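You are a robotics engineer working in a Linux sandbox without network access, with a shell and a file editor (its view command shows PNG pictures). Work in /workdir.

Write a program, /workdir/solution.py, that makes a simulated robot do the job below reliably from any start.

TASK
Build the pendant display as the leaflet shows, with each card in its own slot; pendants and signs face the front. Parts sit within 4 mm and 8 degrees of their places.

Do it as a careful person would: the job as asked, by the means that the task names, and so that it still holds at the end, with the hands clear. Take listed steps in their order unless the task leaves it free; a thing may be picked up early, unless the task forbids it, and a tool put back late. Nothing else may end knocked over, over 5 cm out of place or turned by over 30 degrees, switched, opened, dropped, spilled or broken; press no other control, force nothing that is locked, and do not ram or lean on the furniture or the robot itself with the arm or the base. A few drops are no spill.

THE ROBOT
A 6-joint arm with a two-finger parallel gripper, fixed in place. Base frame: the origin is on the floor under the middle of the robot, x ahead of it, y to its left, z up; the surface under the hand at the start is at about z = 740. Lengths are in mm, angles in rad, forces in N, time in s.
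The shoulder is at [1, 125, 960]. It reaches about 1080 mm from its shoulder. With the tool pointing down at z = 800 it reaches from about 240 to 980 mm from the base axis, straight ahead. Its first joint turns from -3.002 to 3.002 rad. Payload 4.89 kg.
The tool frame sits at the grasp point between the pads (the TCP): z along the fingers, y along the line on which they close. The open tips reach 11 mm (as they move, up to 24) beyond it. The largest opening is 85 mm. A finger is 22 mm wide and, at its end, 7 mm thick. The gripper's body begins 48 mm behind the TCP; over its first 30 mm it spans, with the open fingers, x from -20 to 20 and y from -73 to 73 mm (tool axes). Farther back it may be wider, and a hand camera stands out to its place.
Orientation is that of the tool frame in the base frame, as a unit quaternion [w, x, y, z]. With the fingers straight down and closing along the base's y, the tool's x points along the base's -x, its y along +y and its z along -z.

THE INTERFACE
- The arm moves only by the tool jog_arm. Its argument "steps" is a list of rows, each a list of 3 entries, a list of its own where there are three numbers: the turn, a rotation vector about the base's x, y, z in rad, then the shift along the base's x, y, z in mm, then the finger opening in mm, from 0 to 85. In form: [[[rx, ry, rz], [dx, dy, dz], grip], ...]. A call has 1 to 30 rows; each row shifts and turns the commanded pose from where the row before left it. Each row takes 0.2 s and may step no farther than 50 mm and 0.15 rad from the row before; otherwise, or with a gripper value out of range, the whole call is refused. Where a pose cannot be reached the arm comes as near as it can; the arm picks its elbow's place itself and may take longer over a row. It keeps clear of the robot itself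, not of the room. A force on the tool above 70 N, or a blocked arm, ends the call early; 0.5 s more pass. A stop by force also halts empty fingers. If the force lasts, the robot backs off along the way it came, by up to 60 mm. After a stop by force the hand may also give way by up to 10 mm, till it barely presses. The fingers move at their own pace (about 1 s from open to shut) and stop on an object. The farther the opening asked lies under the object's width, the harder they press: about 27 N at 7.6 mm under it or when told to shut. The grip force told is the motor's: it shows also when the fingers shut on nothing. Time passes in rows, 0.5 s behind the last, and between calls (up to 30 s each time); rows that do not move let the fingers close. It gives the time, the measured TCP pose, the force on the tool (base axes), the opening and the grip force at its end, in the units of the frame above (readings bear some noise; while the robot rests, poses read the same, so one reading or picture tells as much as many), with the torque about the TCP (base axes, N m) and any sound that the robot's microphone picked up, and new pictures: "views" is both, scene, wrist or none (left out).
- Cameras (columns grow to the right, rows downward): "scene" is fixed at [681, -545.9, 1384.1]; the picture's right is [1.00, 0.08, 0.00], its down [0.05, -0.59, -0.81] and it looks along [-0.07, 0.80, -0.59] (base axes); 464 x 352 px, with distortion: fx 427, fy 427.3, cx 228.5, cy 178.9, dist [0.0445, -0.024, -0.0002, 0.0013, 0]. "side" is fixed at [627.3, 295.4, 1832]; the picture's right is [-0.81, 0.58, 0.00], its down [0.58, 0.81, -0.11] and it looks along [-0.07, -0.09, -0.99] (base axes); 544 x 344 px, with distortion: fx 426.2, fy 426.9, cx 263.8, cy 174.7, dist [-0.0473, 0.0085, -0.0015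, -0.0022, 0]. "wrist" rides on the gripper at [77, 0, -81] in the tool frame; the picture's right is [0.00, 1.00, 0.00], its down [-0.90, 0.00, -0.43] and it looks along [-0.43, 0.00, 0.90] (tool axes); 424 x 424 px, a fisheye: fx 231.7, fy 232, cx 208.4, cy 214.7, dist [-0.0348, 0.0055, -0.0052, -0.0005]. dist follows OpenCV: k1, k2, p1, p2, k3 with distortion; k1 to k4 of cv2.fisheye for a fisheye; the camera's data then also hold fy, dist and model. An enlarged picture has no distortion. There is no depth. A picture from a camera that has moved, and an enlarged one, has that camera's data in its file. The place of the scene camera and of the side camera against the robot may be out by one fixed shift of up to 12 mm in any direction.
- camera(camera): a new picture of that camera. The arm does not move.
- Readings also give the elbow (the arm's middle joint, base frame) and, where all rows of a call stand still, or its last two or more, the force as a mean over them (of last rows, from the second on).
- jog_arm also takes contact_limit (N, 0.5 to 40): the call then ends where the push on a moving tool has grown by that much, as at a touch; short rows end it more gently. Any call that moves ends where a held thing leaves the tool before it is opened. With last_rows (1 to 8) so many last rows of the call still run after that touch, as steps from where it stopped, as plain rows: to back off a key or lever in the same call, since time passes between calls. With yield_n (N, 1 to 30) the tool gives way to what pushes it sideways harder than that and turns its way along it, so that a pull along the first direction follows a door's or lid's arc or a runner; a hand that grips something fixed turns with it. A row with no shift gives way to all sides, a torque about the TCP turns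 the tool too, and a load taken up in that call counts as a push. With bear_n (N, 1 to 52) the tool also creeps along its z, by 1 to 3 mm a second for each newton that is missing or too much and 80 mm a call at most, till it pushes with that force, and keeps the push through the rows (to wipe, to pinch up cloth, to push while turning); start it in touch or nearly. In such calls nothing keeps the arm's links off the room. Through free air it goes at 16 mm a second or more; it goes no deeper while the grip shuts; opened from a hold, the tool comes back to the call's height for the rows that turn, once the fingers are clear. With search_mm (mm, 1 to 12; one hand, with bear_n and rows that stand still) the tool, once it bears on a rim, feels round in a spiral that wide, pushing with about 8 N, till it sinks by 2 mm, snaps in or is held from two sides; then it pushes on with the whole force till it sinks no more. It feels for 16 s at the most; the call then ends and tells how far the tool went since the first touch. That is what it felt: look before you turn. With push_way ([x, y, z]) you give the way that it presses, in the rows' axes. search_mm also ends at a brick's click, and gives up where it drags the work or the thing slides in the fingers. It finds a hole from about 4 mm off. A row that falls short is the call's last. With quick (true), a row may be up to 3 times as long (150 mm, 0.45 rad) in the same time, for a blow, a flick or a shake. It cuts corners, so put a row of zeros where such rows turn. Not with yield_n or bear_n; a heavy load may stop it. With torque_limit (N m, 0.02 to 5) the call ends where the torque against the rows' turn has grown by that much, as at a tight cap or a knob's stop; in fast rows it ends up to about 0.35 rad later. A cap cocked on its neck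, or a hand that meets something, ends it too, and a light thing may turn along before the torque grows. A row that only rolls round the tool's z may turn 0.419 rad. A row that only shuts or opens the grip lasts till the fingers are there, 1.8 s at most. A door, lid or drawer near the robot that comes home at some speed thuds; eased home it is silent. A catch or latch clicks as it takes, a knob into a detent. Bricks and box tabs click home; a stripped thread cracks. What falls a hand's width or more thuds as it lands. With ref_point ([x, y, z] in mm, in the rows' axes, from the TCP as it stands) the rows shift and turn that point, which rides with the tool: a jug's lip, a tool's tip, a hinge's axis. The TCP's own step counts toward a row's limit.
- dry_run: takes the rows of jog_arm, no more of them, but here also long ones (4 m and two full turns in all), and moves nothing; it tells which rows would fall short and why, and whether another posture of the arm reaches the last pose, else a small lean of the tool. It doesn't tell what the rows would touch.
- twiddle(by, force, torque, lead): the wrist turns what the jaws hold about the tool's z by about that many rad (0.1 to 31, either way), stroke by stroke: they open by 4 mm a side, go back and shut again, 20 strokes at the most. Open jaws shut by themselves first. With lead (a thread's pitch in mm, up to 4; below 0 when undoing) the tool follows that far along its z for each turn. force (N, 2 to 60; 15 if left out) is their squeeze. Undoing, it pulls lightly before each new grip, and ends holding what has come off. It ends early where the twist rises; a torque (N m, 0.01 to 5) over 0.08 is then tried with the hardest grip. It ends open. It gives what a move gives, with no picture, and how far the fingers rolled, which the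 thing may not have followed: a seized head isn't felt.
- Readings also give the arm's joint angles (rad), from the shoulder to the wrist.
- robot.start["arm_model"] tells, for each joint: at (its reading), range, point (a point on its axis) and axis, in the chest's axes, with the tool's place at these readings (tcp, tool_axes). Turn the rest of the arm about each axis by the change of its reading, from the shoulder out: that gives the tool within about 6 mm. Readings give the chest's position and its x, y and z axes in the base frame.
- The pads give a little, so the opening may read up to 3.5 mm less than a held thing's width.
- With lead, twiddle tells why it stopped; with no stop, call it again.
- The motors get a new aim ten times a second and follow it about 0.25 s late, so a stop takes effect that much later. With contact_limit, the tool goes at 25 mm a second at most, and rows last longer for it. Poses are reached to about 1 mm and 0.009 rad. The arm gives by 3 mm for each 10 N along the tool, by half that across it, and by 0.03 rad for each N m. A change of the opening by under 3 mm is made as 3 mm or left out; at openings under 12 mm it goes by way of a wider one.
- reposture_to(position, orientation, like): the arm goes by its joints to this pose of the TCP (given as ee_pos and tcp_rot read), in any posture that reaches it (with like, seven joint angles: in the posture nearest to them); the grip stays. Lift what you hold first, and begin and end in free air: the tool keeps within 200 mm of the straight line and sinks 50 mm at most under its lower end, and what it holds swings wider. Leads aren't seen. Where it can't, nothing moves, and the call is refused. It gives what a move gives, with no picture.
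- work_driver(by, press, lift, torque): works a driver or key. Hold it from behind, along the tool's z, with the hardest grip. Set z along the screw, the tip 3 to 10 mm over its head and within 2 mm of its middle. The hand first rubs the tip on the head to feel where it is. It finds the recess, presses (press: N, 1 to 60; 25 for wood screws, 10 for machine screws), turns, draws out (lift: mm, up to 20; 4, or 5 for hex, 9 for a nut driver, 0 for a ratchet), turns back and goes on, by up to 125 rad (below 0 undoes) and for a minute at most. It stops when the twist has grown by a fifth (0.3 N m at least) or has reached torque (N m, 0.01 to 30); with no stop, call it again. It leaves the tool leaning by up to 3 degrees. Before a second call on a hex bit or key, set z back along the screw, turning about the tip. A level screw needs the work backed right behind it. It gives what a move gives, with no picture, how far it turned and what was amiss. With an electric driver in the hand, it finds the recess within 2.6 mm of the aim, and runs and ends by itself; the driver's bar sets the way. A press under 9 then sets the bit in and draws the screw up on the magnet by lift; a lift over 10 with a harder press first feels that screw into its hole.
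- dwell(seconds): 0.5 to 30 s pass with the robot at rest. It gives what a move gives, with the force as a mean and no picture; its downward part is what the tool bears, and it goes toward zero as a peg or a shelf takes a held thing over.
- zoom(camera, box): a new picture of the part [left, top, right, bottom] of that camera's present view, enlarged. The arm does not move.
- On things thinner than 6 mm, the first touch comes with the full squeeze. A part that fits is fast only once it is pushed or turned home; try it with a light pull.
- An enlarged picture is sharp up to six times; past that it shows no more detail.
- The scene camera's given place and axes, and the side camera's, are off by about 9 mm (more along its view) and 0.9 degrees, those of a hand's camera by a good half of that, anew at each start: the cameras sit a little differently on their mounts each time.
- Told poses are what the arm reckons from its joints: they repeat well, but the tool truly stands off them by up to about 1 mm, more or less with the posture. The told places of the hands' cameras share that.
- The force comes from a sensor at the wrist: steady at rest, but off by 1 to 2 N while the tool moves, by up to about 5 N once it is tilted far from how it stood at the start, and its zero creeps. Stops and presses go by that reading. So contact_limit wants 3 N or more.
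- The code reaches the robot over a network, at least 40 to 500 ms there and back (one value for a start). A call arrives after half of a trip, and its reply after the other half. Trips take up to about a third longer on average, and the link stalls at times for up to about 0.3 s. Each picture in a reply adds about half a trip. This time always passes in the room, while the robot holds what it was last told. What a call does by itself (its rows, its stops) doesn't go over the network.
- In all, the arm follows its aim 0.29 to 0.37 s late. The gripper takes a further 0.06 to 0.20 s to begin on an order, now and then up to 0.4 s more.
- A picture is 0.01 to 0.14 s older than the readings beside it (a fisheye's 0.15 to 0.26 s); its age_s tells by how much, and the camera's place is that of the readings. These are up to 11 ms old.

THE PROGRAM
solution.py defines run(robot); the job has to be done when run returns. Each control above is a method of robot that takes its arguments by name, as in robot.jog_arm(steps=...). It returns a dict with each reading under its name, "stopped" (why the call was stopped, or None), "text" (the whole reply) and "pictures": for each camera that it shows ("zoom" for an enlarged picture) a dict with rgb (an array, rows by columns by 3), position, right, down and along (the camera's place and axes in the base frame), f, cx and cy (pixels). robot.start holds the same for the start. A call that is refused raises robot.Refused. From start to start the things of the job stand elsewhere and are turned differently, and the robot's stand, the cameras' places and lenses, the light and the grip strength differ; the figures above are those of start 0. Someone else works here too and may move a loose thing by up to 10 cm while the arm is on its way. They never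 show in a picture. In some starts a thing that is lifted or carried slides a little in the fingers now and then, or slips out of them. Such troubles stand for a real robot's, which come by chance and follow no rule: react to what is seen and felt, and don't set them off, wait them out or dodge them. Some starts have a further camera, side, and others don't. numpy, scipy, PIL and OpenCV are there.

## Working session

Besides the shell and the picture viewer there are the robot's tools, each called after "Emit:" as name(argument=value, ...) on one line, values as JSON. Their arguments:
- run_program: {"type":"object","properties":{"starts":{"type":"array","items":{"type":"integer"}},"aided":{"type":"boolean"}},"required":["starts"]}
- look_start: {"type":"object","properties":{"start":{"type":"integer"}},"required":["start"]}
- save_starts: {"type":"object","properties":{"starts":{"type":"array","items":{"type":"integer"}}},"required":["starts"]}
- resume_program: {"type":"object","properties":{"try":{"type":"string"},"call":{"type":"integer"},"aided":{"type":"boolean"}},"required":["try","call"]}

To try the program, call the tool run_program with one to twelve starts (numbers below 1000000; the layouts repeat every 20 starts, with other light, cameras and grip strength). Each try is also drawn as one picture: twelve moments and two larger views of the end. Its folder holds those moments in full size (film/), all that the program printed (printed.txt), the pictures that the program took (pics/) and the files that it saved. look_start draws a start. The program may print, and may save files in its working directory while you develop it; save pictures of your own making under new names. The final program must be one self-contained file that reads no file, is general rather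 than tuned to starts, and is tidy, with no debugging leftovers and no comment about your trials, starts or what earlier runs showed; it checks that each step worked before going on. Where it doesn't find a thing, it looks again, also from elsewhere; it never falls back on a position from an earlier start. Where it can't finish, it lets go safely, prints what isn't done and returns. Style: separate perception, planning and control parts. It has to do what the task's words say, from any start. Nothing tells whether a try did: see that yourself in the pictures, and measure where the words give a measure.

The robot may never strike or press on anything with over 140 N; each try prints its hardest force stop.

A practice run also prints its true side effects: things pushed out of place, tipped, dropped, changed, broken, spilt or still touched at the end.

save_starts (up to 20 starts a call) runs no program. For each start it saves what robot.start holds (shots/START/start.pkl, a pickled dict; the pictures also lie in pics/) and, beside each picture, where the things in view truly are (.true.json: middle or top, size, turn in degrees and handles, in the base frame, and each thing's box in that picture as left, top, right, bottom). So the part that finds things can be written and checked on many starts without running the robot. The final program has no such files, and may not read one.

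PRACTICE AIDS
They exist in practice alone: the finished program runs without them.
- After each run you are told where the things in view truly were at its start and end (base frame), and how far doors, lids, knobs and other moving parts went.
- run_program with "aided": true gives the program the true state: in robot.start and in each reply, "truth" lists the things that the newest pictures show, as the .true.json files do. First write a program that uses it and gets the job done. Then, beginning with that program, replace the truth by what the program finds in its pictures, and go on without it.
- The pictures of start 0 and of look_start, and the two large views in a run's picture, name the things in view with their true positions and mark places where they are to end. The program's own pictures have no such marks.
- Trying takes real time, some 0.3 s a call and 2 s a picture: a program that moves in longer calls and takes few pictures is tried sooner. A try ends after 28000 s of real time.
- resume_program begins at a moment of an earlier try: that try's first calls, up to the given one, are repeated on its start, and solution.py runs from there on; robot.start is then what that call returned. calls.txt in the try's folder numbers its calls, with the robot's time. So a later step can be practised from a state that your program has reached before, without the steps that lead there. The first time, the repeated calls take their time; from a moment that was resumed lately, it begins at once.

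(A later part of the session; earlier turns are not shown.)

```bash
cd /workdir; cat src/55_survey.py
```

```text
# ======================================================================
# Perception: where to look, at the start and whenever something is amiss
# ======================================================================

class Surveyor:
    """Keeps the world up to date, moving the camera as needed."""

    def __init__(self, pilot, world, scene_picture):
        self.pilot, self.world = pilot, world
        origin, sight = np.array(scene_picture["position"]), np.array(scene_picture["along"])
        self.centre = origin + sight * (TABLE_HEIGHT - origin[2]) / sight[2]

    def pictures(self, target, looks, floor, points=None, low=0):
        """One picture, enlarged if points are given, for each (direction, slant, distance) within reach."""
        return [self.pilot.photo() if points is None else self.pilot.close_up(points)
                for look in looks if self.pilot.look_at(target, *look, floor, low)]

    # ---- finding everything

    def survey(self):
        """Finds all things. Where one is missing, it looks again from other places."""
        for turn in (0.0, 0.45, -0.45):
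            self.world.forget()
            try:
                return self.survey_from(turn)
            except Trouble as trouble:
                print(f"Looking again: {trouble}.")
        raise Trouble("not all parts could be found")

    def survey_from(self, turn):
        pilot, world = self.pilot, self.world
        outward = bearing(self.centre)
        sideways = np.array([-np.sin(outward), np.cos(outward), 0])
        wide = [view for offset in (300, 0, -300)
                for view in self.pictures(self.centre + offset * sideways, [(outward + turn, 25, 470)], 280)]
        if not wide:
            raise Trouble("the table is out of reach")
        self.find_boards(wide, world.boards)
        base = world.base
        looks = [(bearing(base.middle) + turn + side * DEG, slant, 370) for side, slant in ((-95, 12), (95, 20), (0, 42))]
        close = self.pictures(base.middle, looks, 190, base.corners)
        wide.append(pilot.photo())
        if len(close) < 2:
            raise Trouble("the base is out of reach")
        pilot.mount = calibrate(close, base)
        note("mount", twist(pilot.mount), [round(support([v], base, ()), 2) for v in close])  # dev
        if support(close, base, ()) < 0.5:
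            raise Trouble("the base is not to be seen")
        world.table = base.pose[2, 3]
        for view in wide:
            view.mount = pilot.mount
        top = self.find_boards(wide, [world.tray, world.rack])
        world.leaflet.pose = top.find(LEAFLET_CLUES, world.table, FULL_TURN)[0][1] @ LEAFLET_LEAN
        wide += self.pictures(world.tray.middle, [(bearing(world.tray.middle) + turn, 10, 360)], 190)
        self.read_tray(wide)
        rails = find_rails(wide + close, TopView(wide, self.centre, 600), world.bodies(), world.table, 3)
        if len(rails) < 3:
            raise Trouble("a rail is missing")
        world.parts += rails
        self.read_rack(wide)
        self.calibrate_closely(close)
        for rail in rails:
            note("rail pattern", pattern(wide, rail, world.bodies()))  # dev
            if (rail.pose[2, 2] < 0.99 or pattern(wide, rail, world.bodies()) < 0.05) and not self.examine(rail):
                raise Trouble("a rail is missing")

    def find_boards(self, views, boards):
        top = TopView(views, self.centre, 600)
        for board in boards:
            board.pose = top.find(BOARD_CLUES[board.name], self.world.table, HALF_TURN)[0][1]
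        return top

    def read_board(self, views, board, contents, reach, play):
        """Finds which way round a board stands, by the parts (name, shape, pose on it) that it should hold.

        The board may be off by reach, and each part on it by play.
        """
        def parts_at(frame):
            return [Body(name, shape, frame @ place) for name, shape, place in contents]

        scene, fits = self.world.bodies([board]), []
        for frame in (board.pose, board.pose @ spin(z=np.pi)):
            group = joined([board.at(frame)] + parts_at(frame), frame)
            search(views, group, scene, resting(group, reach, 0, 0, 0.06), 3.5)
            guess = board.at(group.pose)
            locate(views, guess, scene + parts_at(guess.pose), 5)
            parts = parts_at(guess.pose)
            fits.append((np.mean([locate(views, part, [guess] + parts, play) for part in parts]), guess.pose, parts))
        fit, board.pose, parts = max(fits, key=lambda fit: fit[0])
        note(board.name, [round(fit[0], 2) for fit in fits])  # dev
        if fit < 0.45:
            raise Trouble(f"the {board.name} does not hold its parts")
        self.world.parts += parts
        return parts

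    def read_tray(self, views):
        sides = [("side", SIDE, shift(*slot, BOARD - SOCKET)) for slot in TRAY_SLOTS]
        header = "header", HEADER, level((0, LONG_SLOT_Y, BOARD - SOCKET), np.pi)
        self.read_board(views, self.world.tray, sides + [header], 30, 4)

    def read_rack(self, views):
        rack = self.world.rack
        contents = [("card", CARD, shift(*slot, BOARD - SOCKET)) for slot in RACK_SLOTS]
        contents.append(("nameplate", NAMEPLATE, shift(0, -110.5, 17)))
        *cards, _ = parts = self.read_board(views, rack, contents, 7, 0)
        fronts = []
        for side in (0, 0.25, -0.25):
            fronts += self.pictures(apply(rack.pose, (0, 16, 35)), [(heading(rack.pose) + np.pi / 2 + side, 38, 330)],
                                    60, apply(rack.pose, spots((-105, 105), (-120, 110), 50)))
            self.fit_board(fronts, rack, 5)
            for part in parts:
                locate(fronts, part, self.world.bodies())
            if fronts and name_cards(fronts, cards, views[1].table_colour) == 0:
                return
        if not fronts:
            raise Trouble("the cards can't be seen from their front")

    def calibrate_closely(self, views):
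        """Looks at one spot of the base from as near as the work is done, from all sides."""
        pilot, world, base = self.pilot, self.world, self.world.base
        others = boxes_of(world.bodies([base]))
        x = max((-1, 1), key=lambda x: clearance(base.pose @ box((60 * x, 145 * x), 85, (20, 150))[None], others, 200))
        spot = apply(base.pose, (95 * x, -45, BOARD))
        for turn in np.arange(4) * np.pi / 2:
            if pilot.visit([tool_pose(spot + z * UP, heading(base.pose) + turn) for z in (75, 100, 130)], 25):
                views.append(pilot.close_up(spot + CORNERS * (60, 60, 0)))
        pilot.mount = adjust_mount(views, pilot.mount, base, world.bodies())
        note("mount", twist(pilot.mount), [round(support([v], base, world.bodies()), 2) for v in views])  # dev
        for body in world.bodies([base]):
            body.pose = shift(z=base.pose[2, 3] - world.table) @ body.pose
        world.table = base.pose[2, 3]

    # ---- measuring from where the hand is

    def fit_board(self, views, board, reach, least=0.5):
        """Fits a board within reach of its place and takes what is on it along. Gives its support, if over least."""
        world = self.world
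        riders = world.riders(board, [self.pilot.held])
        members = [board] + [part for part in riders if reach > 20 or part in world.built and part.shape not in PLATES]
        group, scene = joined(members, board.pose), world.bodies(members + riders * (reach > 20))
        for spread, turn, cell in ((reach, 0.6, 5.0),) * (reach > 20) + ((min(reach, 6), 0.04, 1.0),) * (reach > 0):
            search(views, group, scene, resting(group, spread, 0, 0, turn), cell)
        refine(views, {group: resting(group, 2.0, 0.4, 1e-5, 0.02)}, scene)
        fit, move = support(views, group, scene), group.pose @ inverse(board.pose)
        note(board.name, round(fit, 2), twist(inverse(board.pose) @ group.pose))  # dev
        if fit <= least:
            return 0.0
        for body in [board] + riders:
            body.pose = move @ body.pose
        return fit

    def fit_loose(self, part, reach):
        """Fits a part that is about to be gripped, and tells whether it is there.

        The hand sees a standing plate edge-on, so its place along its length is taken from the board that holds it.
        """
        world = self.world
        board, slot = world.holder(part), world.slot_of(part)
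        if not board:
            return locate(self.pilot.look(part.corners), part, world.bodies(), reach * (part.shape is not CARD)) > 0.45
        views = self.pilot.look(np.r_[part.corners, part.middle + CORNERS * (45, 45, 30)])
        found = self.fit_board(views, board, reach)
        if slot:
            part.pose = slot.pose
            return found > 0
        search(views, part, world.bodies(), np.array([0, reach / 2, 0, 0, 0, 0]), 1.0)
        refine(views, {part: np.minimum(freedom_of(part), (0.2, 2, 0.3, 1, 1, 1))}, world.bodies())
        return support(views, part, world.bodies()) > 0.45

    def fit_held(self, views, grasp, regular):
        """Finds how the held part sits in the fingers: as they took it by that grasp, unless it has clearly slid."""
        def fit(drop, spans, freedom):
            group = joined([part], pads)
            group.pose = pads @ shift(z=drop)
            search(views, group, scene, np.array(spans), 1.2)
            refine(views, {group: freedom}, scene)
            note("held", round(support(views, group, scene), 2), twist(inverse(pads) @ group.pose))  # dev
            return support(views, group, scene), group.pose

        pilot, part = self.pilot, self.pilot.held
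        part.pose = pilot.tool @ inverse(grasp)
        pads, scene = pilot.tool @ shift(z=fingertip(pilot.opening) - 4), self.world.bodies([part])
        tight, loose = (1, 0.4, 1, 0.004, 0.008, 0.004), (1.5, 0.4, 1.5, 0.004, 0.03, 0.004)
        found, frame = fit(0, np.zeros(6), SLACK[part.shape]) if regular else fit(0, (3, 0, 3, 0, 0, 0), tight)
        if found < 0.8 and not (regular and part.shape in (CARD, NAMEPLATE)):
            better, slid = fit(6, (4, 0, 13, 0, 0.1 if regular else 0.2, 0), loose)
            frame = slid if better > found + (0.02 if part.shape is RAIL else 0.2) else frame
        part.pose = frame @ inverse(pads) @ part.pose
        pilot.grasp = inverse(part.pose) @ pilot.tool

    # ---- checking, and looking again

    def inspect(self, seats):
        """Looks at filled seats from the display's front, and empties those whose part is not right."""
        world = self.world
        points = np.concatenate([seat.part.at(seat.pose).corners for seat in seats])
        middle = (points.min(0) + points.max(0)) / 2
        aside = -0.8 * np.sign(seats[0].frame[0, 3]) if seats[0].kind == "side" else 0.3
        look = heading(world.base.pose) + np.pi / 2 + aside, 42, 200 + 0.4 * np.linalg.norm(np.ptp(points, axis=0))
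        views = self.pictures(middle, [look], 60, np.r_[points, middle + CORNERS * (55, 55, 10)], low=14)
        self.fit_board(views, world.base, 3)
        for seat, part in [(seat, seat.part) for seat in seats]:
            part.pose = part.likely = seat.pose
            fit = fit_seated(views, part, world.bodies())
            note("SEATED", seat.name, round(fit, 2), twist(inverse(seat.pose) @ part.pose))  # dev
            if fit < 0.45 or part.shape is not SIDE and pattern(views, part, world.bodies()) < 0 or not seat.takes(part):
                seat.part, part.pose = None, seat.pose if fit < 0.45 else part.pose
                self.seek(part, [seat.pose])
                for orphan in world.orphans():
                    self.seek(orphan)

    def seek(self, part, hints=()):
        """Makes sure of where a part is: where it is thought to be, or else wherever it can be found."""
        if not self.examine(part):
            self.find_again(part, hints)

    def examine(self, part):
        """Looks closely at a part from both sides and finds which way round it is. Tells whether it is there."""
        across = part.pose[:3, 1 if abs(part.pose[2, 1]) < 0.7 else 2]
        looks = [(bearing(across) + turn + 0.35, 38, 230 + 0.5 * part.shape.half.max()) for turn in (0, np.pi)]
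        views = self.pictures(part.middle, looks, 100, np.r_[part.corners, part.middle + CORNERS * 45], low=14)
        if len(views) < 2:
            views += self.pictures(part.middle, [(bearing(part.middle), 10, 300)], 100, part.corners, low=14)
        if self.world.holder(part):
            self.fit_board(views, self.world.holder(part), 3)
        scene = self.world.bodies([part])
        fit, guess = fit_fallen(views, part, scene)
        note("examine", part.name, [round(fit, 2)], twist(inverse(part.pose) @ guess.pose))  # dev
        found = fit > (0.62 if part.shape is RAIL else 0.55) and orient(views, guess, scene, part.likely)
        if found:
            self.world.put(part, guess.pose, fit > 0.65)
        return found

    def refit(self, views):
        """Brings the boards and the loose rails up to date, in case they have been moved."""
        world = self.world
        for board in world.boards:
            if sum(view.shows(view.project(board.middle)) for view in views) > 1:
                fit = self.fit_board(views, board, 6)
                if fit < 0.65:
                    self.fit_board(views, board, 110, max(fit, 0.5))
        for rail in world.loose:
            near = [view for view in views if np.linalg.norm(view.camera[:3, 3] - rail.middle) < 430]
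            if rail.shape is RAIL and rail is not self.pilot.held and len(near) > 1:
                guess = rail.at(rail.pose)
                if locate(near, guess, world.bodies([rail]), 14) > max(0.62, support(near, rail, world.bodies()) + 0.1):
                    rail.pose = guess.pose

    def look_round(self, target, turns, span=0.0):
        """Whole pictures of a place from several sides, and, if a span is given, enlarged ones of that much round it."""
        target, whole, enlarged = np.r_[target[:2], self.world.table + 15], [], []
        for turn, slant in turns:
            if self.pilot.look_at(target, bearing(target) + turn * DEG, slant, 330, 190, 14):
                whole.append(self.pilot.photo())
                if span:
                    enlarged.append(self.pilot.close_up(target + 20 * UP + CORNERS * (span, span, 20)))
                    enlarged[-1].borrow_table_colour(whole[-1])
        self.refit(whole)
        return whole, enlarged

    def find_again(self, part, hints=()):
        """Finds a part that is not where it should be, looking from ever more sides. hints are likely poses."""
        last, views, wrong = part.at(part.likely if part.pose is None else part.pose), [], []
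        for spread, turns in ((60, ((-100, 30), (0, 0), (0, 35), (100, 30))), (90, ((-50, 40), (50, 40), (180, 20))),
                              (140, ((-140, 35), (140, 35), (20, 10)))):
            part.pose = None
            whole, enlarged = self.look_round(last.middle, turns, 1.3 * spread * (part.shape.half.max() < 100))
            views = views[-2:] + whole
            for pictures, reach in ((enlarged, 0.7 * spread), (views, spread), (views, 0)):
                if len(pictures) < 2:
                    continue
                part.pose = None
                if reach:
                    guesses = Hunt(pictures, last, self.world.bodies(), self.world.table, reach).run(hints)
                guess = next((g for g in guesses if all(g.distance_to(frame) > 10 for frame in wrong)), guesses[0])
                part.pose, part.likely = guess.pose, last.pose
                if self.examine(part):
                    return
                wrong += map(guess.turned, FLIPS)
        part.pose = None
```

```bash
cd /workdir; cat src/45_grasps.py
```

```text
# ======================================================================
# Planning: how to grip a part, and by which moves it gets to its seat
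# ======================================================================

SPARE = 12.0        # how much wider than a part the fingers open
HOVER = 45.0        # how far from a part the fingertips stop for a look
SKIM = 5.0          # how far a part is lifted while it is drawn from under something

Move = collections.namedtuple("Move", "cost part start way grip place")
Drag = collections.namedtuple("Drag", "cost part tool way")


class Grip:
    """One way to hold a part, as the tool's pose in the part's frame.

    The fingers come through the origin of face, along its z, close along its y and reach bite deep.
    """

    def __init__(self, shape, cost, face, width, bite, way, pitch):
        depth = bite - 11 * abs(np.sin(pitch))
        self.tool = face @ tool_pose((0, 0, -depth), way, pitch) @ shift(z=-fingertip(width))
        self.width, self.cost, self.standoff = width, cost, bite + HOVER
        self.by_edges, self.normal = bite < 4, face[:3, 2]
        self.regular = face[2, 2] > 0.9 and abs(pitch) < 25 * DEG
        self.gap = clearance(self.tool @ hand_boxes(width + SPARE), shape.boxes)


def holds_of(shape):
    """Where the fingers can close on a part: cost, face, width and bite."""
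    def face(quarter, x):
        frame = shift(*shape.middle) @ spin(x=quarter * np.pi / 2) @ shift(x, 0, shape.half[2 - quarter % 2])
        return frame, 2 * shape.half[1 + quarter % 2]

    def upright_strip(x, z, width):
        return [(shift(x, 0, z) @ spin(z=turn) @ spin(y=np.pi / 2) @ shift(z=shape.half[1]), width)
                for turn in (np.pi / 2, -np.pi / 2)]

    if shape is SIDE:
        return ([(0, *face(0, 20), 86), (4, *face(0, 54), 40), (4, *face(2, 20), 25)]
                + [(0, *strip, 11) for place in ((54, 105, 16), (54, 90, 16), (36, 62, 52)) for strip in upright_strip(*place)])
    if shape is RAIL:
        return [(abs(x) / 40 + (13 - bite) / 2, *face(quarter, x), bite) for quarter in range(4)
                for x in (0, -30, 30, -60, 60, -90, 90, -122, 122) for bite in (13, 9, 5)]
    edge = 2 * shape.half[1] - 0.8
    if shape is CARD:
        flanks = [(2 + (z < 50), shift(22 * x, 0, z) @ spin(y=x * np.pi / 2), 2, 12) for x in (-1, 1) for z in (51, 11)]
        return ([(0, *face(0, 0), 12), (3, *face(2, 0), 12)] + flanks
                + [(abs(z - 34) / 20, *strip, edge) for z in (48, 34, 14) for strip in upright_strip(0, z, 44)]
                + [(2, frame @ spin(z=np.pi / 2), 62, edge) for frame, _ in upright_strip(0, 31, 44)])
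    places, bites = ((0, -25, 25, -60, 60, -100, 100), (16,)) if shape is HEADER else ((0, -15, 15, -30, 30), (8, 12))
    return [(abs(x) / 20 + (quarter % 2 == 0) * (bite - bites[0]) / 4, *face(quarter, x), bite)
            for quarter in range(4) for x in places for bite in ((edge,) if quarter % 2 else bites)]


@functools.cache
def grips_of(shape):
    pitches = (0, 10, 20, 30) if shape is RAIL else (0, 10, 20, 30, 45, 60)
    grips = [Grip(shape, cost + (2 if shape is SIDE and way else 0), face, width, bite, way, pitch * DEG)
             for cost, face, width, bite in holds_of(shape) for way in (0, np.pi)
             for pitch in sorted({sign * pitch for pitch in pitches for sign in (1, -1)})]
    return [grip for grip in grips if grip.gap > 0.5]


def tipped(places, shape, axis, angle, cost=0.0):
    """The ways to let a part go on one of its edges along that axis, raised by angle, so that it tips into a place."""
    ways = []
    for place, side in itertools.product(places, (-1, 1)):
        along, corners = side * place.frame[:3, axis], apply(place.frame, shape.corners)
        hinge = shift(*corners[np.argmax(corners @ (np.cross(UP, along) - UP))])
        short = inverse(place.frame) @ hinge @ spin(*-angle * along) @ inverse(hinge) @ place.frame
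        ways.append(Place(place.board, place.frame, short=short, cost=place.cost + cost))
    return ways


def staging_places(world, part, shunned):
    """Where, off the shunned boxes, a part can be set down on its way to its seat: from upright to lying flat."""
    shape, tray = part.shape, world.tray
    others = np.array([*boxes_of(world.bodies([part, *world.boards])), *shunned])
    sideways = 50 if shape is RAIL else 80
    lanes = [(tray, x, y) for x in (0, -sideways, sideways) for y in (-80, -25, 0, 26, 52, 78, 104)]
    lanes += [(world.base, x, 0) for x in (0, -50, 50) if shape is SIDE]
    long_slot = [(tray, x, LONG_SLOT_Y) for x in (0, -45, 45, -85, 85)]

    def places(sites, turns, depth=0.0):
        found = []
        for (board, x, y), turn, eighth in itertools.product(sites, turns, range(0, 8, 4 if depth else 1)):
            frame = level((x, y, BOARD - depth), eighth * np.pi / 4) @ stood(shape, turn)
            gap = clearance(board.pose @ frame @ shape.boxes, others)
            beyond = np.abs(apply(frame, shape.corners)[:, :2]).max(0) - board.shape.half[:2] + 4
            if gap > 6 and beyond[1] < 0 and beyond[0] < 45 * (shape is RAIL):
                inset = (board.shape.half[:2] - np.abs((x, y))).min()
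                cost = 60 / gap + 2 * (beyond[0] > 0) + (0 if depth else (70 / inset) ** 2)
                found.append(Place(board, frame, depth, cost=cost))
        return found

    upright, on_faces = [np.eye(4)], [spin(x=np.pi / 2), spin(x=-np.pi / 2)]
    lying = places(lanes, on_faces)
    if shape is SIDE:
        return [places(lanes, upright), lying]
    if shape is RAIL:
        standing = places(lanes, upright)
        return [standing + tipped(standing, shape, 0, 38 * DEG), lying + tipped(lying, shape, 0, 26 * DEG),
                places(lanes, [spin(x=np.pi)])]
    lying += [way for axis in (0, 2)[:1 + (shape is CARD)] for way in tipped(lying, shape, axis, 50 * DEG, 10)]
    if shape is CARD:
        return [places([(world.rack, *slot) for slot in RACK_SLOTS], upright, SOCKET), lying]
    on_ends = [spin(y=np.pi / 2), spin(y=-np.pi / 2)]
    return [places(long_slot, upright, SOCKET), places(long_slot, on_ends, SOCKET), lying]


def way_out(part, bodies):
    """The shortest level shift after which a part can be lifted past these bodies; None if there is none."""
    def gap(shifts):
        return sweep_clearance([shift(*way) for way in shifts], part.boxes, obstacles)

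    obstacles = boxes_of([body for body in bodies
                          if body.middle[2] > part.middle[2] or clearance(body.boxes, part.boxes) > -1])
    lift = np.arange(SKIM, 160, 8)[:, None] * UP
    if gap(lift) > -2.5:
        return np.zeros(3)
    for length in (15, 30, 45, 60, 80):
        ways = [spin(z=turn * 30 * DEG)[:3, 0] * length for turn in range(12)]
        ways = [way for way in ways if gap(np.linspace(0, 1, 8)[:, None] * way + SKIM * UP) > -1 and gap(way + lift) > 5]
        if ways:
            return max(ways, key=lambda way: gap(way + lift))
    return None


class MovePlanner:
    """Plans the moves of one part. Its layers of places begin with the seat; each next one is a move farther off.

    Without a seat, any place will do. grudges holds extra costs for grips and places that have failed.
    """

    def __init__(self, chain, world, part, seat, grudges, shunned):
        self.chain, self.world, self.part, self.seat = chain, world, part, seat
        self.grudges, self.shunned = grudges, shunned
        self.grips, self.obstacles = grips_of(part.shape), world.obstacles([part])
        self.ceiling = world.ceiling([part]) + 20
        self.rooms, self.onward = {}, {}

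    def staging(self):
        return staging_places(self.world, self.part, self.shunned)

    def layer(self, number):
        if number == 0:
            return [self.seat] if self.seat else []
        return self.staging[number - 1] if number <= len(self.staging) else []

    def room(self, frame, grip, way=np.zeros(3)):
        """The hand's least gap while it comes to a part in that pose and takes it out that way; below zero if it can't."""
        key = frame.tobytes(), grip, way.tobytes()
        if key not in self.rooms:
            tool = shift(z=2.5 * grip.by_edges) @ frame @ grip.tool
            back, out = tool @ shift(z=-grip.standoff), shift(*way + SKIM * UP) @ tool
            rise = max(self.ceiling - self.part.at(frame).corners[:, 2].min(), HOVER)
            coming = [tool] + line(tool, back, 15) + line(back, shift(z=rise) @ back, 25)
            going = line(shift(z=SKIM) @ tool, out, 12) + line(out, shift(z=rise) @ out, 12)
            gap = min(sweep_clearance(coming, hand_boxes(grip.width + SPARE), self.obstacles),
                      sweep_clearance([tool] + going, hand_boxes(grip.width), self.obstacles))
            for reach in (tool, tool @ shift(z=-HOVER), shift(z=min(rise, 100)) @ out):
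                joints = self.chain.posture(reach) if gap > 0 else None
                gap = -1 if joints is None else min(gap, clearance(self.chain.wrist_boxes(joints), self.obstacles))
            self.rooms[key] = gap
        return self.rooms[key]

    def strains(self, frame, steepest):
        """For each grip, the cost of how far the tool leans, and how low the camera is, at a part in that pose."""
        tools = frame @ np.array([grip.tool for grip in self.grips])
        leans = np.arccos(np.clip(-tools[:, 2, 2], -1, 1))
        lowness = np.maximum(self.world.table + 60 - (tools @ CAMERA_IN_TOOL)[:, 2, 3], 0)
        return np.where(leans < steepest, leans / (12 * DEG) + (leans / (20 * DEG)) ** 2 + lowness / 5, np.inf)

    def can_take(self, frame):
        """Whether the part could be gripped and taken out if it were in that pose."""
        way = way_out(self.part.at(frame), self.world.bodies([self.part]))
        return way is not None and any(self.room(frame, grip, way) > 2 for grip, strain
                                       in zip(self.grips, self.strains(frame, Place.steepest)) if strain < np.inf)

    def leads_on(self, place, number):
        if place not in self.onward:
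            self.onward[place] = (number == 0 or not self.seat
                                  or any(self.move(place.pose, nearer, hasty=True) for nearer in range(number)))
        return self.onward[place]

    def move(self, start, number, hasty=False):
        """The cheapest move, or if hasty any, from a pose to a place of that layer from which the way goes on."""
        places, way = self.layer(number), way_out(self.part.at(start), self.world.bodies([self.part]))
        if not places or way is None:
            return None
        goals = [place.handover for place in places]
        costs = np.array([self.strains(goal, place.steepest) + place.cost + self.grudges[place.frame.tobytes()]
                          + 0.1 * np.linalg.norm(step_between(start, goal)[3:]) for place, goal in zip(places, goals)])
        costs += self.strains(start, Place.steepest) + [grip.cost + self.grudges[grip] for grip in self.grips]
        best = None
        for row, column in zip(*np.unravel_index(np.argsort(costs, None, kind="stable"), costs.shape)):
            cost, place, grip = costs[row, column], places[row], self.grips[column]
            if cost >= (best.cost if best else np.inf) or best and hasty:
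                break
            gap = min(grip.gap + 2, self.room(start, grip, way))
            if gap >= 0.5 and self.onward.get(place, True):
                gap = min(gap, self.room(goals[row], grip))
                cost += 2 * max(3 - gap, 0)
                if gap >= 0.5 and (not best or cost < best.cost) and self.leads_on(place, number):
                    best = Move(cost, self.part, start, way, grip, place)
        return best


def plan_move(chain, world, parts, seat, grudges, shunned=()):
    """The first move on the shortest way by which one of these parts gets to a seat, or None."""
    starts = []
    for part in parts:
        planner = MovePlanner(chain, world, part, seat, grudges, shunned)
        starts.append((planner, world.plumb(part)))
        if part.shape is RAIL:
            starts.append((planner, part.turned(spin(z=np.pi))))
    for number in range(4):
        moves = [move for move in (planner.move(start, number) for planner, start in starts) if move]
        if moves:
            return min(moves, key=lambda move: move.cost)
    return None


def plan_clearing(chain, world, part, grudges):
    """A move that takes away the nearest of the things that keep the hand from a part, its load first; or None."""
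    shaft = np.concatenate([shift(z=height) @ part.boxes for height in (0, 30, 60, 90)])
    gaps = {other: clearance(other.boxes, shaft) for other in world.bodies([part]) if other in world.parts}
    near = sorted((other for other in gaps if gaps[other] < 40),
                  key=lambda other: gaps[other] + 3 * len(world.load(other)) + 40 * (other.shape is SIDE))
    free = dict.fromkeys(top for other in near for top in [other] + world.load(other) if not world.load(top))
    moves = (plan_move(chain, world, [top], None, grudges, [shift(*part.middle) @ box(70, 70, 70)]) for top in free)
    return next(filter(None, moves), None)


def pressing(point, direction, pitch):
    """The tool's pose in which the lowest edge of the shut fingertips is on a point."""
    tool = tool_pose(point, direction, pitch)
    return tool @ shift(x=9 * np.sign(np.round(tool[2, 0], 3)), z=-fingertip(0))


def drag_ways(chain, world, part, directions):
    """Level shifts that bring a part where it can be gripped, or nearer to the open: cost, direction's number, shift."""
    def gap(shifts):
        return sweep_clearance([shift(*way) for way in shifts], part.boxes, planner.obstacles)

    def openness(way):
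        return gap([way + height * UP for height in (25, 50, 75)])

    planner = MovePlanner(chain, world, part, None, None, ())
    snug = min(gap([3 * UP]), 0) - 1
    for (number, direction), length in itertools.product(enumerate(directions), (30, 55, 80, 110)):
        way = spin(z=direction)[:3, 0] * length
        if gap([way * share + 3 * UP for share in np.linspace(0.15, 1, 7)]) >= snug:
            end, gain = part.at(shift(*way) @ part.pose), openness(way) - openness(0)
            falls = bool(world.board_under(part)) and not world.board_under(end)
            if planner.can_take(shift(z=-BOARD * falls) @ end.pose):
                yield length / 20 - gain / 2, number, way
            elif gain > 4 and not falls:
                yield length / 20 - gain / 2 + 40, number, way


def plan_drag(chain, world, part, grudges):
    """How shut fingertips, pressed on a part that can't be gripped, best draw it into the open; or None."""
    obstacles, hand, half = world.obstacles([part]), hand_boxes(0), part.shape.half
    top = np.abs(part.pose[2, :3]).argmax()
    normal = part.pose[:3, top] * np.sign(part.pose[2, top])
    along = max({0, 1, 2} - {top}, key=lambda axis: half[axis])
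    points = [part.middle + normal * half[top] + part.pose[:3, along] * half[along] * share
              for share in (0, -0.4, 0.4, -0.75, 0.75)]
    points = [point for point in points if rays_hit(point, point - 2 * normal[None], part.boxes)[0]]
    directions = bearing(part.pose[:3, along]) + np.arange(8) * np.pi / 4
    touches = [(rank + abs(pitch) / 10, pressing(point, direction, pitch * DEG))
               for rank, point in enumerate(points) for direction in directions for pitch in range(-60, 61, 15)]
    touches = [(cost, tool) for cost, tool in touches if sweep_clearance(way_off(tool), hand, obstacles) > 0.5]
    ways = drag_ways(chain, world, part, directions) if touches else ()
    drags = [(Drag(cost + more + grudges["drag", number], part, tool, way), number)
             for cost, number, way in ways for more, tool in touches]
    for drag, number in sorted(drags, key=lambda pair: pair[0].cost):
        end = shift(*drag.way) @ drag.tool
        if sweep_clearance(line(drag.tool, end, 10) + way_off(end), hand, obstacles) > 0.5:
            postures = [chain.posture(frame) for tool in (drag.tool, end) for frame in (tool, way_off(tool)[-1])]
            if all(joints is not None and clearance(chain.wrist_boxes(joints), obstacles) > 5 for joints in postures):
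                grudges.update({("drag", number): 5, "drags": 1})
                return drag
    return None


def drawn_back(tool):
    """The poses through which the fingertips leave what they press on: a little up, then back along the fingers."""
    raised = shift(z=8) @ tool
    return [raised] + line(raised, raised @ shift(z=-HOVER), 15)


def way_off(tool):
    """The poses from pressing on something up into the open."""
    poses = [tool] + drawn_back(tool)
    return poses + line(poses[-1], shift(z=100) @ poses[-1], 25)
```

```bash
cd /workdir; cat src/40_planning.py src/50_control.py
```

```text
# ======================================================================
# Planning: what the arm can reach, and how it gets there untouched
# ======================================================================

class Chain:
    """The arm's kinematics, from the model that the robot gives of itself."""

    def __init__(self, start):
        model = start["arm_model"]
        chest = pose(start["chest position"], turn_of(np.array(start["chest axes"]).T))
        self.live = [i for i, axis in enumerate(model["axis"]) if np.any(axis)]
        self.zero, self.range = np.array(model["at"])[self.live], np.array(model["range"])[self.live]
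        self.points = apply(chest, np.array(model["point"])[self.live])
        self.axes = unit(np.array(model["axis"])[self.live] @ chest[:3, :3].T)
        self.tool = chest @ pose(model["tcp"], turn_of(np.array(model["tool_axes"]).T))

    def forward(self, joints):
        """The tool's pose, and each joint's point and axis."""
        frame, points, axes = np.eye(4), [], []
        for point, axis, angle in zip(self.points, self.axes, joints - self.zero):
            points.append(apply(frame, point))
            axes.append(frame[:3, :3] @ axis)
            link = pose(turn=axis * angle)
            link[:3, 3] = point - link[:3, :3] @ point
            frame = frame @ link
        return frame @ self.tool, np.array(points), np.array(axes)

    def solve(self, target, joints):
        """The joint angles for a pose that lie next to the given ones, limits aside; None if there are none."""
        for _ in range(30):
            tool, points, axes = self.forward(joints)
            error = step_between(tool, target) * [1, 1, 1, 300, 300, 300]
            if np.abs(error).max() < 1:
                return joints
            slopes = np.hstack([np.cross(axes, tool[:3, 3] - points), axes * 300]).T
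            change = np.linalg.solve(slopes.T @ slopes + 25 * np.eye(len(joints)), slopes.T @ error)
            joints = joints + change / max(1, np.abs(change).max() / 0.4)
        return None

    def allows(self, joints, spare):
        """Whether these angles keep off the joints' ends, a stretched elbow and a flat wrist."""
        return (joints is not None and (joints > self.range[:, 0] + spare).all()
                and (joints < self.range[:, 1] - spare).all() and joints[2] > 0.3 and np.sin(joints[4]) > 0.3)

    def posture(self, target, spare=0.1):
        """The angles with which the arm reaches a pose in its usual posture, or None."""
        seed = self.zero.copy()
        seed[0] += wrap(np.arctan2(target[1, 3], target[0, 3]) - np.arctan2(self.tool[1, 3], self.tool[0, 3]))
        seed[-1] += turn_of(inverse(self.forward(seed)[0]) @ target)[2]
        joints = self.solve(target, seed)
        if joints is not None:
            joints[-1] = wrap(joints[-1])
        return joints if self.allows(joints, spare) else None

    def wrist_boxes(self, joints):
        return np.array([shift(*point) @ box(58, 58, 62) for point in self.forward(joints)[1][3:5]])


def tool_pose(position, direction, pitch=0.0):
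    """The tool pointing down with its camera looking that way; pitch raises the camera's gaze."""
    return level(position, direction) @ spin(y=-pitch) @ POINTING_DOWN


def gaze(target, direction, slant, distance, low=0.0):
    """The tool's pose from which the camera sees a point, slanted from the vertical and low in its picture."""
    tool = tool_pose((0, 0, 0), direction, slant + low - 25.4 * DEG)
    sight = (level((0, 0, 0), direction) @ spin(y=-slant))[:3, 2]
    return shift(*(target + sight * distance - (tool @ CAMERA_IN_TOOL)[:3, 3])) @ tool


def facing(tool):
    """The direction that the camera looks in, seen from above."""
    return np.arctan2(-tool[0, 1], tool[1, 1])


def line(start, end, stride=40.0):
    """Evenly spaced poses on the straight way between two poses, without the first."""
    step = step_between(start, end)
    count = int(np.ceil(max(np.linalg.norm(step[:3]) / stride, np.linalg.norm(step[3:]) / 0.12, 0.1)))
    return [stepped(start, step * (i + 1) / count) for i in range(count)]


def swing(start, end, turn):
    """Poses from start to end on which the tool turns about the vertical by turn; it starts and ends slowly."""
    rest = step_between(spin(z=turn) @ start, end)[3:]
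    way = end[:3, 3] - start[:3, 3]
    count = int(np.ceil(1.5 * max(np.linalg.norm(way) / 45, (abs(turn) + np.linalg.norm(rest)) / 0.14, 0.1)))
    poses = []
    for part in (np.arange(count) + 1) / count:
        part = part * part * (3 - 2 * part)
        frame = spin(z=turn * (part - 1)) @ spin(*rest * part) @ spin(z=turn) @ start
        frame[:3, 3] = start[:3, 3] + way * part
        poses.append(frame)
    return poses


def sweep_clearance(poses, moving, obstacles):
    """The least gap between boxes that ride with the tool through these poses and the obstacles."""
    return clearance((np.array(poses)[:, None] @ moving).reshape(-1, 4, 4), obstacles)


def ascent(chain, joints, frame, moving, obstacles):
    """Poses that lead up from this one. Near the end of the arm's reach, they lead towards the shoulder as well."""
    poses, inward = [frame], unit((chain.points[0] - frame[:3, 3]) * (1, 1, 0))
    while len(poses) < 60 and poses[-1][2, 3] < TABLE_HEIGHT + 520:
        raised, drawn = shift(z=15) @ poses[-1], shift(*15 * inward) @ poses[-1]
        angles = chain.solve(raised, joints)
        bend = 0 if angles is None else angles[2]
        if bend < 0.5 + 0.02 * len(poses) and clearance(drawn @ moving, obstacles) > 18:
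            poses.append(drawn)
        elif bend > 0.3:
            poses.append(raised)
            joints = angles
        else:
            break
    return poses


def first_fault(chain, joints, poses, obstacles):
    """What keeps the arm from going through these poses: its "reach", a "joint", an "obstacle", or None."""
    for frame in poses:
        joints = chain.solve(frame, joints)
        if not chain.allows(joints, 0.02):
            return "reach" if joints is None or joints[2] <= 0.3 else "joint"
        if clearance(chain.wrist_boxes(joints), obstacles) < 5:
            return "obstacle"
    return None


def detours(chain, frame, ceiling):
    """Poses like this one above the ceiling, where the arm is far from stretched and free to turn the tool."""
    shoulder = chain.points[0] * (1, 1, 0)
    outward = unit(frame[:3, 3] * (1, 1, 0) - shoulder)
    return [pose(shoulder + radius * outward + (ceiling + height) * UP, turn_of(frame))
            for radius in (550, 450, 650) for height in (100, 50, 200)]


def plan_route(chain, joints, start, end, moving, obstacles, floor):
    """Up and across, as low as leaves room above the obstacles and the floor, to a pose over the end; or None."""
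    there = chain.posture(end, 0.02)
    if there is None:
        return None
    ascents = ascent(chain, joints, start, moving, obstacles), ascent(chain, there, end, moving, obstacles)
    levels = [[frame[2, 3] for frame in poses] for poses in ascents]
    obstacles = np.concatenate([obstacles, [box(3000, 3000, (0, floor))]])
    near, wanted = wrap(facing(end) - facing(start)), 18
    if np.linalg.norm(step_between(start, end) * [1, 1, 0, 150, 150, 150]) < 25:
        wanted = np.clip(sweep_clearance([start, end], moving, obstacles) - 3, 2, 18)
    for turn in (near, near - np.copysign(2 * np.pi, near)):
        for height in np.arange(min(start[2, 3], end[2, 3]), min(map(max, levels)) + 1, 15):
            up, down = (poses[:np.searchsorted(z, height - 1) + 1] for poses, z in zip(ascents, levels))
            across = swing(up[-1], down[-1], turn)
            dense = [frame for a, b in zip(up[-1:] + across, across) for frame in line(a, b, 15)]
            if sweep_clearance(dense, moving, obstacles) < wanted:
                continue
            over = sum(np.allclose(frame[:2, 3], end[:2, 3]) for frame in down) - 1
            route = up[:0:-2][::-1] + across + down[over:-1:2][::-1]
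            fault = first_fault(chain, joints, route + line(route[-1], end), obstacles[:-1])
            if not fault:
                return route
            if fault == "joint":
                break
    return None


# ======================================================================
# Control: the robot's calls, in terms of poses
# ======================================================================

PLAY = np.array([0.8, 0.8, 0.8, 0.006, 0.006, 0.006])   # how far the arm may rest from its aim


class Trouble(Exception):
    """A step did not go as planned."""


class Slip(Trouble):
    """The held part has left the fingers."""


class Arm:
    """Moves the tool through poses and takes pictures with the hand's camera."""

    def __init__(self, robot):
        self.robot, self.reading = robot, robot.start
        self.chain = Chain(robot.start)
        self.grip = min(robot.start["opening"], 85.0)
        self.mount, self.bias = np.eye(4), np.zeros(6)
        self.held_width = 0.0
        self.wide = self.view(robot.start["pictures"]["wrist"])
        self.aim = self.tool

    @property
    def read_tool(self):
        w, x, y, z = self.reading["tcp_rot"]
        return pose(self.reading["ee_pos"], Rotation.from_quat([x, y, z, w]).as_rotvec())

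    @property
    def tool(self):
        """The tool's pose, in keeping with the camera places that the pictures tell."""
        return stepped(self.read_tool, self.bias)

    @property
    def joints(self):
        return np.array(self.reading["joint angles"])[self.chain.live]

    @property
    def opening(self):
        return float(np.clip(max(self.reading["opening"], self.held_width), 0, 85))

    @property
    def force(self):
        return np.array(self.reading["force"])

    def follow(self, poses, rest=1, **options):
        """Goes through the poses; gives the reason if the robot stopped on the way."""
        rows, last = [], self.aim
        for frame in list(poses) + [poses[-1]] * rest:
            step = step_between(last, frame)
            rows.append([step[3:].tolist(), step[:3].tolist(), float(self.grip)])
            last = frame
        for first in range(0, len(rows), 30):
            self.reading = self.robot.jog_arm(steps=rows[first:first + 30], **options)
            stop = self.reading["stopped"]
            if stop:
                note("STOP", stop[:58], self.force)  # dev
                break
        error = step_between(last, self.tool) * (np.linalg.norm(self.force) < 3)
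        self.aim = self.stopped_aim(self.aim, last) if stop else stepped(last, error - np.clip(error, -PLAY, PLAY))
        if self.held_width and ("left the tool" in (stop or "") or not self.holds(self.held_width)):
            raise Slip("the part slipped out of the fingers")
        return stop

    def holds(self, width):
        """Whether the shut fingers have something that wide between them."""
        return max(width - 5, 0.4 * width) < self.reading["opening"] < width + 3

    def stopped_aim(self, start, end):
        """After a touch the robot's aim stays on the line it was following; after other stops it is the tool."""
        if "on the row's line" not in self.reading["stopped"]:
            return self.tool
        way = step_between(start, end)
        return stepped(start, way * (step_between(start, self.tool)[:3] @ way[:3]) / (way[:3] @ way[:3] + 1e-9))

    def feel_to(self, goal, stride, limit):
        """Goes straight to a pose, and stops where the tool is pushed back."""
        return self.follow(line(self.aim, goal, stride), contact_limit=limit)

        self.grip = opening
        return self.follow([self.aim], rest=2)

    def view(self, picture):
        view = View(picture, self.mount, self.opening)
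        self.bias = step_between(self.read_tool, view.tool)
        return view

    def photo(self):
        """The hand camera's whole picture."""
        return self.view(self.robot.camera(camera="wrist")["pictures"]["wrist"])

    def close_up(self, points):
        """An enlarged picture of the part of the view that holds these points."""
        pixels = self.wide.lens(apply(inverse(self.tool @ CAMERA_IN_TOOL @ self.mount), points))
        pixels = np.clip(pixels, 0, self.wide.size)
        low, high = pixels.min(0), pixels.max(0)
        half = np.clip((high - low).max() / 2 + 8, 36, 125)
        middle = np.clip((low + high) / 2, half, self.wide.size - half)
        frame = [float(v) for v in np.r_[middle - half, middle + half]]
        return self.view(self.robot.zoom(camera="wrist", box=frame)["pictures"]["zoom"])

    def look(self, points):
        """Pictures of these points from where the hand is."""
        view = self.close_up(points)
        pixels = view.project(points)
        return [view] + ([self.photo()] if ((pixels < -20) | (pixels > view.size + 20)).any() else [])


class Pilot(Arm):
    """Takes the hand, and what it holds, through the room as it is known. A floor is a least height to keep."""

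    def __init__(self, robot, world):
        super().__init__(robot)
        self.world = world
        self.held = self.grasp = None

    def moving_boxes(self):
        hand = hand_boxes(max(self.grip, self.opening))
        return np.concatenate([hand, inverse(self.grasp) @ self.held.shape.boxes]) if self.held else hand

    def route_to(self, goal, floor):
        obstacles, floor = self.world.obstacles([self.held], 25), self.world.table + floor
        return plan_route(self.chain, self.joints, self.aim, goal, self.moving_boxes(), obstacles, floor)

    def fly(self, route):
        stop = self.follow(route)
        if stop:
            raise Trouble(f"the arm was stopped on its way ({stop})")

    def travel_over(self, goal):
        """Goes to a pose above the goal, if need be by way of the open air nearer to the shoulder.

        What it holds is carried low; the empty hand stays over everything.
        """
        floors = [self.world.ceiling() - self.world.table] * (not self.held) + [25.0]
        for frame in (self.aim, goal, None):
            route = next(filter(None, (self.route_to(goal, floor) for floor in floors)), None)
            if route:
                return self.fly(route)
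            if frame is not None:
                note("DETOUR")  # dev
                self.visit(detours(self.chain, frame, self.world.ceiling([self.held])), floors[0])
        raise Trouble("there is no free way for the arm")

    def visit(self, goals, floor):
        """Goes to the first of these poses that is free and within reach. Tells whether there was one."""
        obstacles = self.world.obstacles([self.held], min(floor, 150))
        for goal in goals:
            route = clearance(goal @ self.moving_boxes(), obstacles) > 10 and self.route_to(goal, floor)
            if route:
                self.fly(route + line(route[-1], goal))
                return True
        return False

    def look_at(self, target, direction, slant, distance, floor=60.0, low=0):
        """Turns the camera on a point, from about that direction. Tells whether it could."""
        return self.visit([gaze(target, direction + turn, (slant + more) * DEG, distance + back, low * DEG)
                           for back in (0, 70) for turn in (0, -0.4, 0.4, -0.8, 0.8) for more in (0, 12, -12)], floor)
```

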